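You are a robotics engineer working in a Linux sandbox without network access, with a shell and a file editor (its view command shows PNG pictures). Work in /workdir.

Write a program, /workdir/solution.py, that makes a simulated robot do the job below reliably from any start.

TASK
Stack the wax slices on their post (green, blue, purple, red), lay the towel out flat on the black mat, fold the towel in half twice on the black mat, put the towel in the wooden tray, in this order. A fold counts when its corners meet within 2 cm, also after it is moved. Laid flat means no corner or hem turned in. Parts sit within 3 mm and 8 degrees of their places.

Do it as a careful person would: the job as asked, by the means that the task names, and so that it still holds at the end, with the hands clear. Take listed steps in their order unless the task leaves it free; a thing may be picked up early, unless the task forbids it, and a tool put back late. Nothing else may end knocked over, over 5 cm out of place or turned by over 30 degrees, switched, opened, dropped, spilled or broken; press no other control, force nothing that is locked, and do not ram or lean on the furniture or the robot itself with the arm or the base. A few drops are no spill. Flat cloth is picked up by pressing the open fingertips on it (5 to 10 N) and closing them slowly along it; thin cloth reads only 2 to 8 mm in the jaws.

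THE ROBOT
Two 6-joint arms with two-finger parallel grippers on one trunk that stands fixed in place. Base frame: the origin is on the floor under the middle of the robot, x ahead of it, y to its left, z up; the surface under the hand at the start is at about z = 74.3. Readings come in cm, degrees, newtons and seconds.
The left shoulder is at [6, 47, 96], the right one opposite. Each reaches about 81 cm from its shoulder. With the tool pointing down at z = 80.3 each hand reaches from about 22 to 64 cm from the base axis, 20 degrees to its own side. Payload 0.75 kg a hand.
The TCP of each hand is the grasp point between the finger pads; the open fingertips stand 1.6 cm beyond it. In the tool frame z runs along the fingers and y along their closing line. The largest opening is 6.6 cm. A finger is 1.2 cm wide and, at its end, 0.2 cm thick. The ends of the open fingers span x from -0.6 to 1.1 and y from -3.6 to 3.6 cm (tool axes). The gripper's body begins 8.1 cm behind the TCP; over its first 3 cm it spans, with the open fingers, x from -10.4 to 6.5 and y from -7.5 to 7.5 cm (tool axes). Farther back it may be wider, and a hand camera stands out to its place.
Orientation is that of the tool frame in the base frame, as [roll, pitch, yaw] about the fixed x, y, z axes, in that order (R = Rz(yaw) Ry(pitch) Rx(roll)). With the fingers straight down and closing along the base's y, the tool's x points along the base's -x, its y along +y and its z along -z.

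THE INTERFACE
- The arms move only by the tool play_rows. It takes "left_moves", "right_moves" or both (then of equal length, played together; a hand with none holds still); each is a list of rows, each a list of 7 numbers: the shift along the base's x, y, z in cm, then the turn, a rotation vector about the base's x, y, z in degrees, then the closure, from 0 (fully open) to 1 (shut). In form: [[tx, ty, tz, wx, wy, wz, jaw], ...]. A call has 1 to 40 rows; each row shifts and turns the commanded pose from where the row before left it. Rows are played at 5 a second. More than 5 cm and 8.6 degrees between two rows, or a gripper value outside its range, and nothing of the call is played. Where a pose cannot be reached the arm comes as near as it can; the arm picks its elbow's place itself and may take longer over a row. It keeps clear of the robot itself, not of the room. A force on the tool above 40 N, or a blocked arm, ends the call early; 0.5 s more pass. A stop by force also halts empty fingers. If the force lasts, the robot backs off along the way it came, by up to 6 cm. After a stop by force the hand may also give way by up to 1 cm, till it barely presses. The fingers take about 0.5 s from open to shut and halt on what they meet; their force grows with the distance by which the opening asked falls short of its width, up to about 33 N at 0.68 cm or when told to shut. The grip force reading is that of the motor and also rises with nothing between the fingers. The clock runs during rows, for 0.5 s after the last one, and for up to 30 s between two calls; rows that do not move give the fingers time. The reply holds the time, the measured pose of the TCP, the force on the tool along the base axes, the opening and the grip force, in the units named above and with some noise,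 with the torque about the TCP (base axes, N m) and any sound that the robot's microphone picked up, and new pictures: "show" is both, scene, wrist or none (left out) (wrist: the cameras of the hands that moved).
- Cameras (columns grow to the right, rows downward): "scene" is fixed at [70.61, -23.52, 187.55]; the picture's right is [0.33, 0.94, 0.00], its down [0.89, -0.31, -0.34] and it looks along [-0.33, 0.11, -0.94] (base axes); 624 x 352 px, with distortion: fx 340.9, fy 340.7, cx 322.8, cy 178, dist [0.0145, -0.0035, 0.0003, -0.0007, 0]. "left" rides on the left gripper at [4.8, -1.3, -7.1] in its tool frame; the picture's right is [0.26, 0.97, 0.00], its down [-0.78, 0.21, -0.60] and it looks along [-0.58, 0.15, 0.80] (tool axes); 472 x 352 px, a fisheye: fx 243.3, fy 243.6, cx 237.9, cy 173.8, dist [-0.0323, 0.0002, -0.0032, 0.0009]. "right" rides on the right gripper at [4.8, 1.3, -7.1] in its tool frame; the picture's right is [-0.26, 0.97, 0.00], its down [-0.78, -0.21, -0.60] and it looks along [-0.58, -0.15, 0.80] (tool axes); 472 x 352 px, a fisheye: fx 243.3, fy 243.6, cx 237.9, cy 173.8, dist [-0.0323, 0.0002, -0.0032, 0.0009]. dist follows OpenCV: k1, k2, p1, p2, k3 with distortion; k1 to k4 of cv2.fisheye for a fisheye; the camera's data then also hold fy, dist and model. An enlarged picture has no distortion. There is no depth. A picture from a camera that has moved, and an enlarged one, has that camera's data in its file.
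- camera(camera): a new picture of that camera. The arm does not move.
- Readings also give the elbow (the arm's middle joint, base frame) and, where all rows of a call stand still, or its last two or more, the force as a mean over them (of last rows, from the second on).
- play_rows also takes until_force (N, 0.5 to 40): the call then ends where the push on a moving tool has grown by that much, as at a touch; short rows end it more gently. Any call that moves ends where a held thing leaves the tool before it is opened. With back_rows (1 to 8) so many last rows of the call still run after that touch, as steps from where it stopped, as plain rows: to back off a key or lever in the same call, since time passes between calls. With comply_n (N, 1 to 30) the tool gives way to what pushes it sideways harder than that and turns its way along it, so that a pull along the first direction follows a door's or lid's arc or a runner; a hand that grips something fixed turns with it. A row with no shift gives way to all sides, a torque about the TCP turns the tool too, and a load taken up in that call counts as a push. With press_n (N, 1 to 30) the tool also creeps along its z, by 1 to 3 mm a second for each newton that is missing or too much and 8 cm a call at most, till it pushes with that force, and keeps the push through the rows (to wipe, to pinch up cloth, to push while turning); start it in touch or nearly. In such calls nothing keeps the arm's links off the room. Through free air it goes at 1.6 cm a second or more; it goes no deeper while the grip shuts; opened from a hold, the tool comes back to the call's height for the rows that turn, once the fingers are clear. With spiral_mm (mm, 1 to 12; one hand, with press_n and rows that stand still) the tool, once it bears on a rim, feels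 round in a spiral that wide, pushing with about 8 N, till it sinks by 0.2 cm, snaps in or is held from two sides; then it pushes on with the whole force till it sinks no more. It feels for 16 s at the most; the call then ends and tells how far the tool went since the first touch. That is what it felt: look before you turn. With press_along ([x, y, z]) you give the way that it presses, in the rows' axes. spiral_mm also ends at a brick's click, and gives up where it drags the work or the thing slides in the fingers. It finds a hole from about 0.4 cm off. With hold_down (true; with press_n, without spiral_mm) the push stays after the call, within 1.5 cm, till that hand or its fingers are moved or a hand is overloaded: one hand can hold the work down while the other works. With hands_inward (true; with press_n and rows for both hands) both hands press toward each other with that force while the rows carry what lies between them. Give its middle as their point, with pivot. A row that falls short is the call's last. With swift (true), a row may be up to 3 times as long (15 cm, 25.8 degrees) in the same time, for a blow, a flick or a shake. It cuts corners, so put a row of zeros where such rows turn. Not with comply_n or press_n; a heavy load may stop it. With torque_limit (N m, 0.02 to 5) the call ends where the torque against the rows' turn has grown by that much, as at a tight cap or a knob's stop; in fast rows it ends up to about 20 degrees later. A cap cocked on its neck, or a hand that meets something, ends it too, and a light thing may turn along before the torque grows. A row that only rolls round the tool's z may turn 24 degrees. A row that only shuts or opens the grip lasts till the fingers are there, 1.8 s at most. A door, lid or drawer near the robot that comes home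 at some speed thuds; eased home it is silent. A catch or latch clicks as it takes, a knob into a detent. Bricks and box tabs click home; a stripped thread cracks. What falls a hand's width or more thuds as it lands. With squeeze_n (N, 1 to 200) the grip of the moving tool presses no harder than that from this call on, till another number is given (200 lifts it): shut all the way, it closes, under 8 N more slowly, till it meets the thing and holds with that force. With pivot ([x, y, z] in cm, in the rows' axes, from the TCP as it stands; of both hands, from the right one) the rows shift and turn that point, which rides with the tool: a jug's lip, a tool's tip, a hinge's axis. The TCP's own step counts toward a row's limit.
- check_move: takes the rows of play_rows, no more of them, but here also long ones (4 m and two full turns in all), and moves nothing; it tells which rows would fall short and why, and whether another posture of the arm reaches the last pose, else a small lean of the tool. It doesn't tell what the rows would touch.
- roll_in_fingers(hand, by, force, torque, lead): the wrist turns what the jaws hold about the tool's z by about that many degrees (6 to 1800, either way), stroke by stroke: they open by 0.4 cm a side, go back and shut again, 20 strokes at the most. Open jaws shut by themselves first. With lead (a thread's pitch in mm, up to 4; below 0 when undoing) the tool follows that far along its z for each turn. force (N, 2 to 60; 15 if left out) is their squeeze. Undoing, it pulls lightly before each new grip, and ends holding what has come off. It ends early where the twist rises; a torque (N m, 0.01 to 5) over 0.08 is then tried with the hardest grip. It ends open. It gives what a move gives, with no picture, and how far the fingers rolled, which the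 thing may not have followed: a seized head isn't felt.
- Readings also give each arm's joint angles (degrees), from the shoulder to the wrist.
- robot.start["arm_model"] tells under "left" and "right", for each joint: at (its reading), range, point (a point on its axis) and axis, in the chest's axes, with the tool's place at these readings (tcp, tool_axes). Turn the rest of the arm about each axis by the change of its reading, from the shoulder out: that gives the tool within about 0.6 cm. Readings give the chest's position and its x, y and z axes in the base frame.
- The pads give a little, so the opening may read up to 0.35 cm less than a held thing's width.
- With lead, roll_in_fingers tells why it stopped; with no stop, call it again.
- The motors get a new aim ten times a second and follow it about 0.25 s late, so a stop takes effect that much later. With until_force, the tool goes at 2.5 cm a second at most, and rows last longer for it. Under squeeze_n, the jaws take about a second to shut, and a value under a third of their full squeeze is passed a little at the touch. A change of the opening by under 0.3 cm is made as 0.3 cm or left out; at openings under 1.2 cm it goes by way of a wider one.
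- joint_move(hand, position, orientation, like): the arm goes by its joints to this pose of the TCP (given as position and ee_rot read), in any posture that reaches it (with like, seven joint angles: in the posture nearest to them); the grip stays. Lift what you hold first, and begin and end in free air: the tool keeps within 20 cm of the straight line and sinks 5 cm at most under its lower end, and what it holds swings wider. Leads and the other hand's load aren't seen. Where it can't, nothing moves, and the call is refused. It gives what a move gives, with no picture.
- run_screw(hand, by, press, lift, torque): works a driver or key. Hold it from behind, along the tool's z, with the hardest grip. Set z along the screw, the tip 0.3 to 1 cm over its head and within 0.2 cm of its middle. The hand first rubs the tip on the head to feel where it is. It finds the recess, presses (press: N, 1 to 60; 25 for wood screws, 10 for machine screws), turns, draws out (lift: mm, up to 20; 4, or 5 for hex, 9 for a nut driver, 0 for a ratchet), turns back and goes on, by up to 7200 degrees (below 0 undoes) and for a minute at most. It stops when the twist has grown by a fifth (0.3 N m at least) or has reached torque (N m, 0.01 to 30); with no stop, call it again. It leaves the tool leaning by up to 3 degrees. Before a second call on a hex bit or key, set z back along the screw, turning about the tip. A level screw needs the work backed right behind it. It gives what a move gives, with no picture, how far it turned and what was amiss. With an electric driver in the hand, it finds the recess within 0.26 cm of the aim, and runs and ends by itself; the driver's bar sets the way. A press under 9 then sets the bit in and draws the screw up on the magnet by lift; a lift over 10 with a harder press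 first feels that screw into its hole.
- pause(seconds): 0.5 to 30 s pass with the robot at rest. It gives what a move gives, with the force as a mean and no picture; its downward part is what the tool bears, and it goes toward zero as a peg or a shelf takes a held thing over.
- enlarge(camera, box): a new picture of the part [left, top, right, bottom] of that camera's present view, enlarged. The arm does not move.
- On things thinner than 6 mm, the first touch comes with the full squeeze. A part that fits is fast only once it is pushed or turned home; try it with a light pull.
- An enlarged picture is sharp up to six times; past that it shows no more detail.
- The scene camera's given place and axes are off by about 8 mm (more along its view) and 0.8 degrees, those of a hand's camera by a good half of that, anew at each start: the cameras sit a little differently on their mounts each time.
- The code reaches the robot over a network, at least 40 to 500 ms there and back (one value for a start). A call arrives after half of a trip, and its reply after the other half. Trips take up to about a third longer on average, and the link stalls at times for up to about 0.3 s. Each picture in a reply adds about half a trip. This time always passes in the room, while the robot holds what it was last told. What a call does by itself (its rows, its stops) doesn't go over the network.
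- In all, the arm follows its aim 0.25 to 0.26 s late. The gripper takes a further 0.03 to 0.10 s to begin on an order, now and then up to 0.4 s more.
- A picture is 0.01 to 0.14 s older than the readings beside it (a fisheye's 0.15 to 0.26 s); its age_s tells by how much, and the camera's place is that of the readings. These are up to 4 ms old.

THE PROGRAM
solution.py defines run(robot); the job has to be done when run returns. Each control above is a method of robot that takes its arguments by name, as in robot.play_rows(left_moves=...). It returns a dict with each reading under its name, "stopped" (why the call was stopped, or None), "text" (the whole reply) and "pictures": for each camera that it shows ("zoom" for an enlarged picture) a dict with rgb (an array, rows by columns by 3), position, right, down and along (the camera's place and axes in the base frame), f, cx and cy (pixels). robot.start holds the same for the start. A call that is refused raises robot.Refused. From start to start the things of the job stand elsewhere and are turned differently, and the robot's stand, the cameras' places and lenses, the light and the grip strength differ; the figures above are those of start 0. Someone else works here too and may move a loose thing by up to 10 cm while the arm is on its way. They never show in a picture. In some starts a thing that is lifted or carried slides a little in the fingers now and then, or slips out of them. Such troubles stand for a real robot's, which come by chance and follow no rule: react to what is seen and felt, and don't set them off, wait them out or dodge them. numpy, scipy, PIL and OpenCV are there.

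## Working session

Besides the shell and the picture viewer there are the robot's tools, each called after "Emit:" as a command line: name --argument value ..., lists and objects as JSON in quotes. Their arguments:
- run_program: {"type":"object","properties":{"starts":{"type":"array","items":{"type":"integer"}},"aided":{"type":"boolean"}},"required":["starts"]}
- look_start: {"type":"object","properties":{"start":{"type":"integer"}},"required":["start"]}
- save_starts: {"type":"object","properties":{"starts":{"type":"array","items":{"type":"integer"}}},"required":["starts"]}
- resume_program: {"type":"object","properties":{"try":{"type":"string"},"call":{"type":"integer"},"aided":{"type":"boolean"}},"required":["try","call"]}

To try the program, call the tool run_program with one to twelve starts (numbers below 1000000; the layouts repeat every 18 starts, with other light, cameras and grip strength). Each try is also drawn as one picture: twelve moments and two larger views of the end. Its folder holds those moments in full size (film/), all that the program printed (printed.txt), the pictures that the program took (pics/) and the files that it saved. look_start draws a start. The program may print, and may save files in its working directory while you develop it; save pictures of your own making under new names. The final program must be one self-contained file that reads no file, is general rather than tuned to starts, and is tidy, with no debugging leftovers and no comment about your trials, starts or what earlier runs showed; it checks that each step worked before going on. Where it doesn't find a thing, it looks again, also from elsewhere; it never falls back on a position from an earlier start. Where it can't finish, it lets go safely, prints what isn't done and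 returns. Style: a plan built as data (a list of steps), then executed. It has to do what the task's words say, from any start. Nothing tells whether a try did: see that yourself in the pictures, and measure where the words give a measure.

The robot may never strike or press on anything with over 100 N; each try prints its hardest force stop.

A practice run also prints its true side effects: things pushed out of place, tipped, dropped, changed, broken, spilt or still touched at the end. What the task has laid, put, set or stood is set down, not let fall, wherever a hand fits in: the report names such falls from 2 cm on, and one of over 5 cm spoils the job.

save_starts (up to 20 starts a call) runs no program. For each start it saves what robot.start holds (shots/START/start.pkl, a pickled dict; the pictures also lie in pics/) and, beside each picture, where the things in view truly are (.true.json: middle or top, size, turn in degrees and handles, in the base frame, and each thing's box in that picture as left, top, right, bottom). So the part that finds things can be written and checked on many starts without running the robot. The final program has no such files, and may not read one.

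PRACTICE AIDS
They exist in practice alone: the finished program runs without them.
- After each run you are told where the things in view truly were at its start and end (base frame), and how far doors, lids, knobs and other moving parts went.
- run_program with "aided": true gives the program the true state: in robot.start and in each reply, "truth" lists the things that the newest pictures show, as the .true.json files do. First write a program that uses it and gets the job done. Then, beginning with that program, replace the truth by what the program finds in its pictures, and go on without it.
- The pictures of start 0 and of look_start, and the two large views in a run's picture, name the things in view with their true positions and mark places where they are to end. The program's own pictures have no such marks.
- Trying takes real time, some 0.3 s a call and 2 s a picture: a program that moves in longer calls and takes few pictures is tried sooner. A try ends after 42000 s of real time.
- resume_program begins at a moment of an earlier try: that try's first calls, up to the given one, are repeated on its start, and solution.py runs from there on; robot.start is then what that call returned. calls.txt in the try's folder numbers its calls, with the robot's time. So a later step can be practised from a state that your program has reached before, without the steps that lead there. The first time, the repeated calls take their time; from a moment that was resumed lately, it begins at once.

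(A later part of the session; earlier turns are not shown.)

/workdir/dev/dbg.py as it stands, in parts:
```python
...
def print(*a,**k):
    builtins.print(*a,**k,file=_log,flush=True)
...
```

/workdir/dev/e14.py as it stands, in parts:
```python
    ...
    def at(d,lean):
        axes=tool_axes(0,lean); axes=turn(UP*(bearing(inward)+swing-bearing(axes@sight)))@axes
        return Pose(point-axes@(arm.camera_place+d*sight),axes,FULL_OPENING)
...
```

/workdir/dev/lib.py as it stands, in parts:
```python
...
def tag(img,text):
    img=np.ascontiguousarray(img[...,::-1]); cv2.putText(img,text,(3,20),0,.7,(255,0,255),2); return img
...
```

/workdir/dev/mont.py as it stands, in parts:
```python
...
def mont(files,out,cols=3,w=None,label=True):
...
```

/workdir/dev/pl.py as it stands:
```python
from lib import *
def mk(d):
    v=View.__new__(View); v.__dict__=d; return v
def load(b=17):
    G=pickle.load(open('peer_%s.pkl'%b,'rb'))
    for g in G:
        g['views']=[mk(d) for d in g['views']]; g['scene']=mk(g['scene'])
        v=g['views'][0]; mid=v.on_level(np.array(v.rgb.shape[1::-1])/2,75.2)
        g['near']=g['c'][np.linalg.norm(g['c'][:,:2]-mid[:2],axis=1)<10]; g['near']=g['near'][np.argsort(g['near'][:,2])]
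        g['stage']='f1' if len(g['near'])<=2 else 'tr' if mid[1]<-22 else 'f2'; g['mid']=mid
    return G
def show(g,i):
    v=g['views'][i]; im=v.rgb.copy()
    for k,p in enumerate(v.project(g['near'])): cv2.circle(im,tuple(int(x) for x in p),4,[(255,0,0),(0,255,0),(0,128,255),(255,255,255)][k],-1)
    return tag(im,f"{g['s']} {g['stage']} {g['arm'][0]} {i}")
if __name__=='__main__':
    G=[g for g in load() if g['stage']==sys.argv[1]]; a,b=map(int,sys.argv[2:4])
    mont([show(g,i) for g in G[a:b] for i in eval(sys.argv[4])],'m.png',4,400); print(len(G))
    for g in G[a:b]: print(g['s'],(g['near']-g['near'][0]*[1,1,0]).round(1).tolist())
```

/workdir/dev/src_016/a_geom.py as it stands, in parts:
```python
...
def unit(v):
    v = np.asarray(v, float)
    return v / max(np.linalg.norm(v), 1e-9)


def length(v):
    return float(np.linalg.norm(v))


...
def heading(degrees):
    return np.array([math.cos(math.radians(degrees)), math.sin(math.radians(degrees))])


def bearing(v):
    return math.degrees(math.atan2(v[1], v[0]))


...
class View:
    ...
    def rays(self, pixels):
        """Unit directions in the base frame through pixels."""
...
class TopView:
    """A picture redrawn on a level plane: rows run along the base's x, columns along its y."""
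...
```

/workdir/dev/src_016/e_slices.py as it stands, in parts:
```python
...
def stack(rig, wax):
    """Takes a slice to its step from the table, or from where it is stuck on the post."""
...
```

View /workdir/dev/m.png

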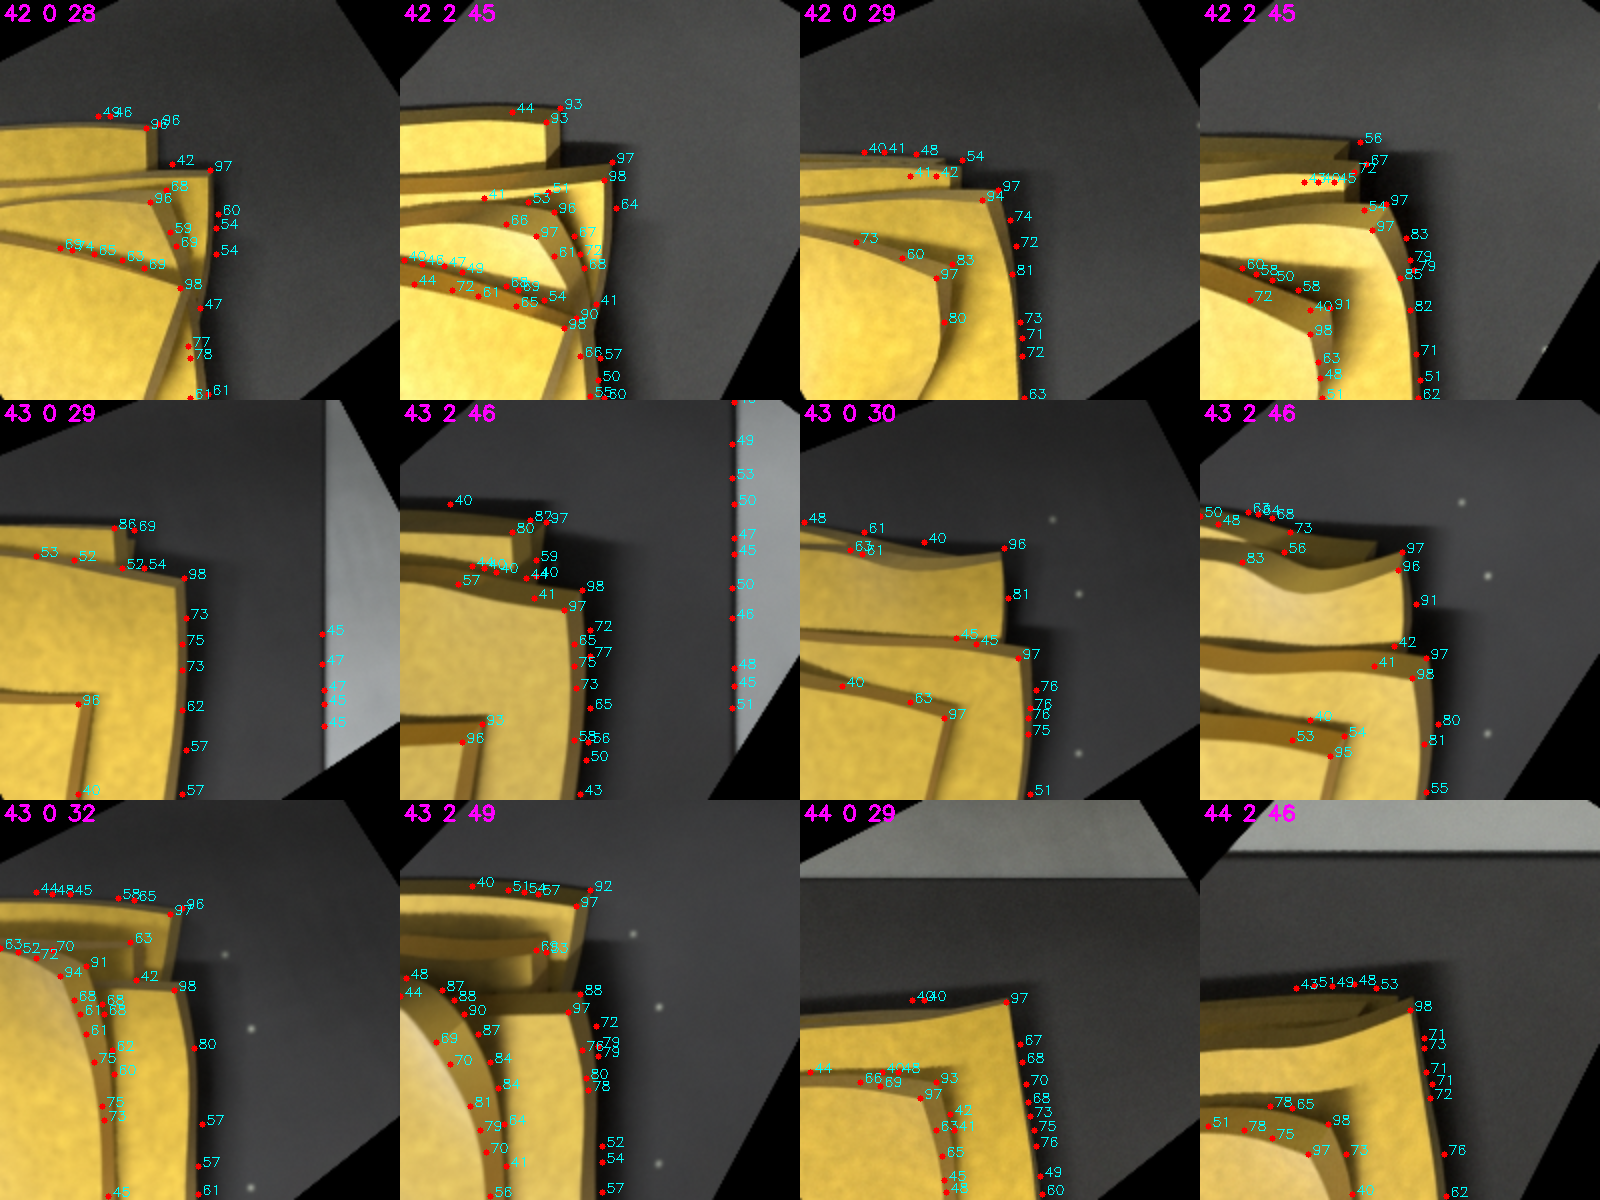

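```bash
cd /workdir/dev && cat > wd.py <<'E'
from pl import *
P=dict(cell=0.04,sig=1.0,floor=0.025,reach=0.6,power=12,lo=40,hi=150,add=12,thr=0.4,cont=0.7,blue=0.8,tol=0.12)
def wedges(top,inward):
    shade=np.log(np.maximum(top.rgb@np.float32([.5,.5,-P['blue']]),0)+P['add'])
    slope=np.stack([ndimage.gaussian_filter(shade,P['sig'],order) for order in((1,0),(0,1))],-1)
    steep=np.linalg.norm(slope,axis=-1)+1e-6
    weight=steep**2/(steep**2+P['floor']**2)*ndimage.binary_erosion(top.seen,iterations=4)
    n=round(P['reach']/top.cell)
    def edge(angle,side):
        along=heading(bearing(inward)+angle); inside=heading(bearing(along)-90*side)
        ray=np.zeros((2*n+1,2*n+1),np.float32)
        np.add.at(ray,tuple(np.round(n+np.outer(along,np.linspace(2,n,40))).astype(int)),1/40)
        return cv2.filter2D(np.float32(weight*np.maximum(slope@inside/steep,0)**P['power']),-1,ray-P['cont']*ray[::-1,::-1])
    angles=range(-10,111,8)
    L,R=({a:edge(s*a,s) for a in angles} for s in(1,-1))
    return np.max([np.minimum(L[a],R[b]) for a in angles for b in angles if P['lo']<a+b<P['hi']],0)
def inward_of(g):
    return unit(sum(unit((g['mid']-v.position)[:2]) for v in g['views']))
def tips(v,g):
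    top=TopView(v,g['mid']-4.5,g['mid']+4.5,75.3,P['cell']); W=wedges(top,inward_of(g))
    m=(W>P['thr'])&(W==ndimage.maximum_filter(W,9))
    return top,np.argwhere(m),W[m],v.rays(top.pixels[m]) if m.any() else np.zeros((0,3))
if __name__=='__main__':
    G=[g for g in load() if g['stage']==sys.argv[1]]; a,b=map(int,sys.argv[2:4]); ims=[]
    for g in G[a:b]:
        for i in eval(sys.argv[4]):
            v=g['views'][i]; top,rc,w,_=tips(v,g)
            im=cv2.resize(top.rgb,None,fx=2,fy=2)
            for (r,c),s in zip(rc,w):
                cv2.circle(im,(2*int(c),2*int(r)),3,(255,0,0),-1); cv2.putText(im,'%d'%(s*100),(2*int(c)+4,2*int(r)),0,.5,(0,255,255),1)
            ims.append(tag(im,f"{g['s']} {i} {math.degrees(math.acos(-unit(g['mid']-v.position)[2])):.0f}"))
    mont(ims,'m.png',4,400)
E
time python3 -W ignore wd.py tr 0 6 1,2
```

```text
real	0m1.568s
user	0m1.462s
sys	0m0.311s
```

View /workdir/dev/m.png

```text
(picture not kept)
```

```bash
cd /workdir/dev && python3 - <<'E'
s=open('wd.py').read()
s=s.replace("*ndimage.binary_erosion(top.seen,iterations=4)","*ndimage.binary_erosion(top.seen,iterations=4)*np.minimum(steep/ndimage.maximum_filter(steep,3)/0.9,1)**P['thin']")
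s=s.replace("hi=150,","hi=135,thin=2,acc=1.6,").replace("cont=0.7","cont=0.5")
s=s.replace("if __name__","""def triangulate(views,T):
    # T: per view (scores, rays)
    cands=[]
    for i,j in itertools.combinations(range(len(views)),2):
        for a,b in itertools.product(T[i][1],T[j][1]):
            t=np.linalg.lstsq(np.column_stack([a,-b]),views[j].position-views[i].position,rcond=None)[0]
            p,q=views[i].position+t[0]*a,views[j].position+t[1]*b
            if length(p-q)<2*P['tol'] and 72.5<p[2]<80: cands.append((p+q)/2)
    if not cands: return np.zeros((0,4))
    C=np.array(cands)
    S=[np.c_[w*np.exp(-(np.linalg.norm(np.cross((C-v.position)[:,None],r),axis=-1)/P['tol'])**2/2),np.zeros(len(C))] for v,(w,r) in zip(views,T)]
    out=[]
    while True:
        tot=sum(s.max(1) for s in S); k=tot.argmax()
        if tot[k]<P['acc']: return np.array(out).reshape(-1,4)
        out.append(np.r_[C[k],tot[k]])
        for s in S:
            if s[k].max()>0.1: s[:,s[k].argmax()]=0
def measure(g): return triangulate(g['views'],[tips(v,g)[2:] for v in g['views']])
spread=lambda c:max([length((p-q)[:2]) for p in c for q in c],default=0)
if __name__""")
open('wd.py','w').write(s)
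E
cat > t_w.py <<'E'
from wd import *
G=[g for g in load() if g['stage']==sys.argv[1]]
for k,g in enumerate(G):
    m=measure(g); t=g['near']
    best=min(((np.minimum(np.linalg.norm((m[:,None,:3]-d-t)*[1,1,.5],axis=-1).min(1),0.6)@m[:,3],tuple(d)) for d in (m[:,None,:3]-t).reshape(-1,3) if length(d)<2.2),default=(0,(0,0,0)))[1]
    D=np.linalg.norm((m[:,None,:3]-best-t)*[1,1,.5],axis=-1)
    print(k,g['s'],'true %.1f meas %.1f'%(spread(t),spread(m)),'off',np.round(best,1),' '.join('%s:%.1f(%.1f)'%('ABCD'[d.argmin()] if d.min()<.5 else '?',d.min(),w) for d,w in zip(D,m[:,3])))
E
time python3 -W ignore t_w.py f2; python3 -W ignore t_w.py tr
```

```text
0 42 true 3.1 meas 3.0 off [ 0.  -0.1  0.4] A:0.2(3.4) D:0.1(3.4) B:0.0(3.3) A:0.1(3.3) ?:0.9(3.1) B:0.2(2.6)
1 42 true 2.1 meas 1.7 off [ 0.1 -0.2  0.3] C:0.0(3.3) D:0.0(3.3) C:0.2(3.2) D:0.4(2.0) B:0.3(1.9)
2 43 true 3.0 meas 3.1 off [-0.5  0.7  0.4] C:0.2(3.2) B:0.1(2.9) D:0.0(2.8) C:0.1(2.7) A:0.3(2.0) D:0.3(1.6)
3 43 true 2.8 meas 2.8 off [-0.5  0.7  0.4] D:0.2(3.5) C:0.0(3.3) B:0.2(3.2) C:0.2(3.2) B:0.1(3.0)
4 43 true 1.4 meas 1.4 off [-0.5  0.8 -0.1] A:0.2(3.3) A:0.0(3.3) C:0.2(3.1) D:0.1(2.5)
5 44 true 1.4 meas 1.6 off [ 0.2 -0.   0.2] C:0.2(3.3) D:0.2(3.2) D:0.2(2.8) C:0.0(2.2)
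6 44 true 1.2 meas 1.2 off [ 0.2 -0.1  0.4] C:0.0(3.4) D:0.1(3.2) A:0.3(2.4) ?:0.5(2.0)
7 45 true 1.4 meas 0.0 off [-0.7  1.2 -1.5] D:0.0(2.8)
8 45 true 3.5 meas 3.5 off [0.  0.3 0.4] A:0.4(2.4) C:0.2(2.2) D:0.0(2.2) A:0.1(1.7) C:0.2(1.6)
9 45 true 1.7 meas 1.1 off [-0.   0.4  0. ] C:0.2(2.5) B:0.2(2.4) D:0.1(1.9) C:0.0(1.8)
10 46 true 1.8 meas 1.8 off [0.1 0.1 0.2] C:0.1(3.2) D:0.1(2.8) A:0.0(2.8) D:0.3(1.9)
11 46 true 3.2 meas 3.2 off [ 0.2 -0.   0.4] A:0.0(3.3) B:0.1(3.2) D:0.0(3.1) A:0.2(2.8) D:0.4(1.9) B:0.2(1.7)
12 47 true 2.3 meas 2.7 off [0.1 0.4 0.7] C:0.3(3.2) C:0.2(3.2) B:0.3(3.2) D:0.0(3.1) ?:0.8(1.7)
13 47 true 1.9 meas 1.5 off [0.1 0.4 0.7] A:0.0(3.1) C:0.3(3.1) C:0.1(3.0) D:0.1(3.0) A:0.2(1.8)
14 48 true 1.5 meas 1.4 off [0.3 0.1 0.5] D:0.1(2.6) C:0.0(2.5) A:0.2(2.4) B:0.1(2.1)
15 48 true 1.7 meas 1.3 off [ 0.3 -0.   0.1] A:0.0(2.7) C:0.3(2.5) C:0.3(1.7)
16 49 true 3.4 meas 3.8 off [0.5 0.2 0.1] B:0.1(3.5) A:0.0(3.5) C:0.2(3.3) D:0.2(3.0) B:0.0(2.4) ?:2.0(1.9) C:0.1(1.8)
17 49 true 3.3 meas 2.6 off [0.4 0.1 0.5] D:0.0(3.1) B:0.2(3.0) A:0.3(2.8) B:0.3(2.3)
18 49 true 2.6 meas 2.5 off [0.5 0.2 0.4] C:0.0(3.7) D:0.2(3.4) A:0.2(3.3) C:0.3(1.8)
19 50 true 3.0 meas 1.0 off [0.3 0.  0.4] B:0.4(3.5) D:0.0(3.2) B:0.1(1.6)
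20 50 true 4.0 meas 3.6 off [ 0.4 -0.1  0. ] A:0.3(3.3) D:0.1(1.9) A:0.0(1.7)
21 51 true 1.9 meas 2.0 off [ 0.3 -0.   0.5] D:0.0(3.4) B:0.2(3.3) A:0.2(2.5) B:0.1(1.7)
22 51 true 1.8 meas 1.3 off [ 0.4 -0.1  0.5] D:0.0(3.2) C:0.1(3.2) A:0.2(2.3) D:0.4(1.8)
23 51 true 2.8 meas 2.9 off [ 0.4 -0.1  0.5] C:0.1(3.7) C:0.2(3.4) D:0.0(3.4) D:0.2(2.0)
24 53 true 2.9 meas 1.1 off [ 0.1 -0.3  0.6] C:0.0(3.5) D:0.1(3.2) D:0.2(2.8) C:0.4(1.8)
25 53 true 2.0 meas 4.5 off [ 0.1 -0.2  0.7] D:0.0(3.2) B:0.0(3.1) B:0.2(2.1) ?:3.4(1.6)
26 53 true 2.2 meas 2.7 off [-1.8  0.4  0.4] A:0.0(3.1) ?:2.8(3.0)
0 42 true 2.0 meas 2.0 off [-0.  -0.1  0.5] D:0.0(3.2) B:0.1(2.9) A:0.4(2.7) C:0.1(2.5) B:0.2(1.8)
1 42 true 1.9 meas 1.5 off [ 0.1 -0.1  0.4] C:0.2(3.3) D:0.1(3.3) C:0.0(3.2) B:0.3(1.7)
2 43 true 3.0 meas 3.6 off [-0.3  0.6  0.5] A:0.1(2.4) D:0.2(2.2) C:0.0(2.1) ?:0.7(1.7)
3 43 true 2.8 meas 2.7 off [-0.4  0.6  0.4] B:0.0(2.4) C:0.4(2.3) ?:0.7(1.9) D:0.2(1.8)
4 43 true 1.8 meas 1.9 off [-0.4  0.5  0.6] C:0.4(2.2) A:0.4(1.9) B:0.0(1.7) C:0.2(1.7)
5 44 true 1.5 meas 5.9 off [0.  0.1 0.4] C:0.0(3.4) ?:1.0(2.4) C:0.3(1.8) ?:4.0(1.8) A:0.3(1.7) ?:3.8(1.7)
6 44 true 1.7 meas 1.0 off [-0.   0.   0.6] A:0.3(3.2) D:0.0(3.1) C:0.1(2.7)
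7 45 true 1.5 meas 2.8 off [0.4 0.5 0.4] C:0.0(3.0) C:0.3(3.0) ?:2.8(2.0) ?:2.7(1.8) ?:2.7(1.7)
8 45 true 2.8 meas 5.7 off [0.5 0.2 0.2] D:0.0(3.2) C:0.1(3.2) ?:3.5(2.4) ?:3.4(1.9) A:0.0(1.8) ?:3.3(1.7)
9 45 true 1.3 meas 3.6 off [ 0.4  0.2 -0.2] C:0.0(3.0) C:0.2(2.6) B:0.1(2.5) ?:3.4(2.0) ?:3.6(1.8) ?:3.6(1.8)
10 46 true 2.3 meas 2.6 off [-0.  -0.2  0.6] C:0.3(3.4) D:0.0(2.7) D:0.3(2.3) A:0.3(1.9) C:0.3(1.8)
11 46 true 3.0 meas 3.3 off [-0.1  0.   0.5] B:0.0(3.4) D:0.0(3.2) A:0.5(2.5)
12 47 true 1.8 meas 1.3 off [0.6 0.2 0.4] C:0.2(3.5) C:0.0(3.5) D:0.0(3.4)
13 47 true 1.7 meas 1.2 off [0.5 0.3 0.6] C:0.0(3.5) D:0.1(3.0) B:0.1(2.8) ?:0.7(2.4)
14 48 true 1.4 meas 1.4 off [0.5 0.4 0.5] C:0.0(3.3) D:0.1(3.2) A:0.3(2.4) B:0.0(2.4)
15 48 true 1.9 meas 5.2 off [0.6 0.2 0.1] C:0.2(3.6) A:0.1(2.5) C:0.0(1.9) ?:4.1(1.8) ?:0.9(1.7)
16 49 true 2.5 meas 2.5 off [0.7 0.3 0.6] C:0.2(3.4) B:0.0(3.3) C:0.2(2.6) D:0.4(2.4) A:0.2(1.8)
17 49 true 3.7 meas 6.2 off [0.6 0.3 0.6] B:0.1(3.2) D:0.0(3.2) ?:2.6(1.8) C:0.1(1.8) ?:2.7(1.7)
18 49 true 2.8 meas 3.3 off [0.6 0.1 0.6] D:0.0(2.9) C:0.2(2.8) ?:3.3(2.0) ?:3.2(1.8) ?:3.2(1.7)
19 50 true 2.8 meas 4.1 off [0.3 0.4 0.4] D:0.0(3.3) A:0.1(3.3) ?:3.8(1.9) ?:3.7(1.7)
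20 50 true 3.9 meas 5.0 off [0.3 0.5 0.8] A:0.0(1.9) ?:2.5(1.8) ?:2.4(1.8) ?:1.2(1.7)
21 51 true 2.7 meas 4.0 off [ 0.5 -0.2  0.6] D:0.0(3.3) ?:2.8(2.2) ?:0.5(1.9) C:0.2(1.8)
22 51 true 2.0 meas 1.2 off [ 0.5 -0.2  0.7] A:0.2(3.0) D:0.0(2.9) C:0.0(2.7) D:0.3(2.0)
23 51 true 2.3 meas 2.3 off [ 0.4 -0.2  0.6] D:0.0(3.1) C:0.1(3.1) C:0.3(2.2)
24 53 true 3.1 meas 1.6 off [ 0.3 -0.1  0.4] C:0.0(3.4) D:0.1(3.3) D:0.2(2.2) C:0.3(1.9)
25 53 true 2.1 meas 0.7 off [ 0.3 -0.1  0.4] D:0.1(3.2) B:0.0(3.0) B:0.3(1.8)
26 53 true 2.5 meas 2.4 off [ 0.4 -0.2  0.4] D:0.0(2.8) C:0.5(2.3)
real	0m10.104s
user	0m8.823s
sys	0m1.391s
```

```bash
cd /workdir/dev && sed -i 's/a,b=map(int,sys.argv\[2:4\]); ims=\[\]/ims=[]/; s/for g in G\[a:b\]:/for g in [G[k] for k in eval(sys.argv[2])]:/; s/eval(sys.argv\[4\])/eval(sys.argv[3])/' wd.py && python3 -W ignore wd.py f2 7,15,17,19,24,26 1,3
```

```text
(no output)
```

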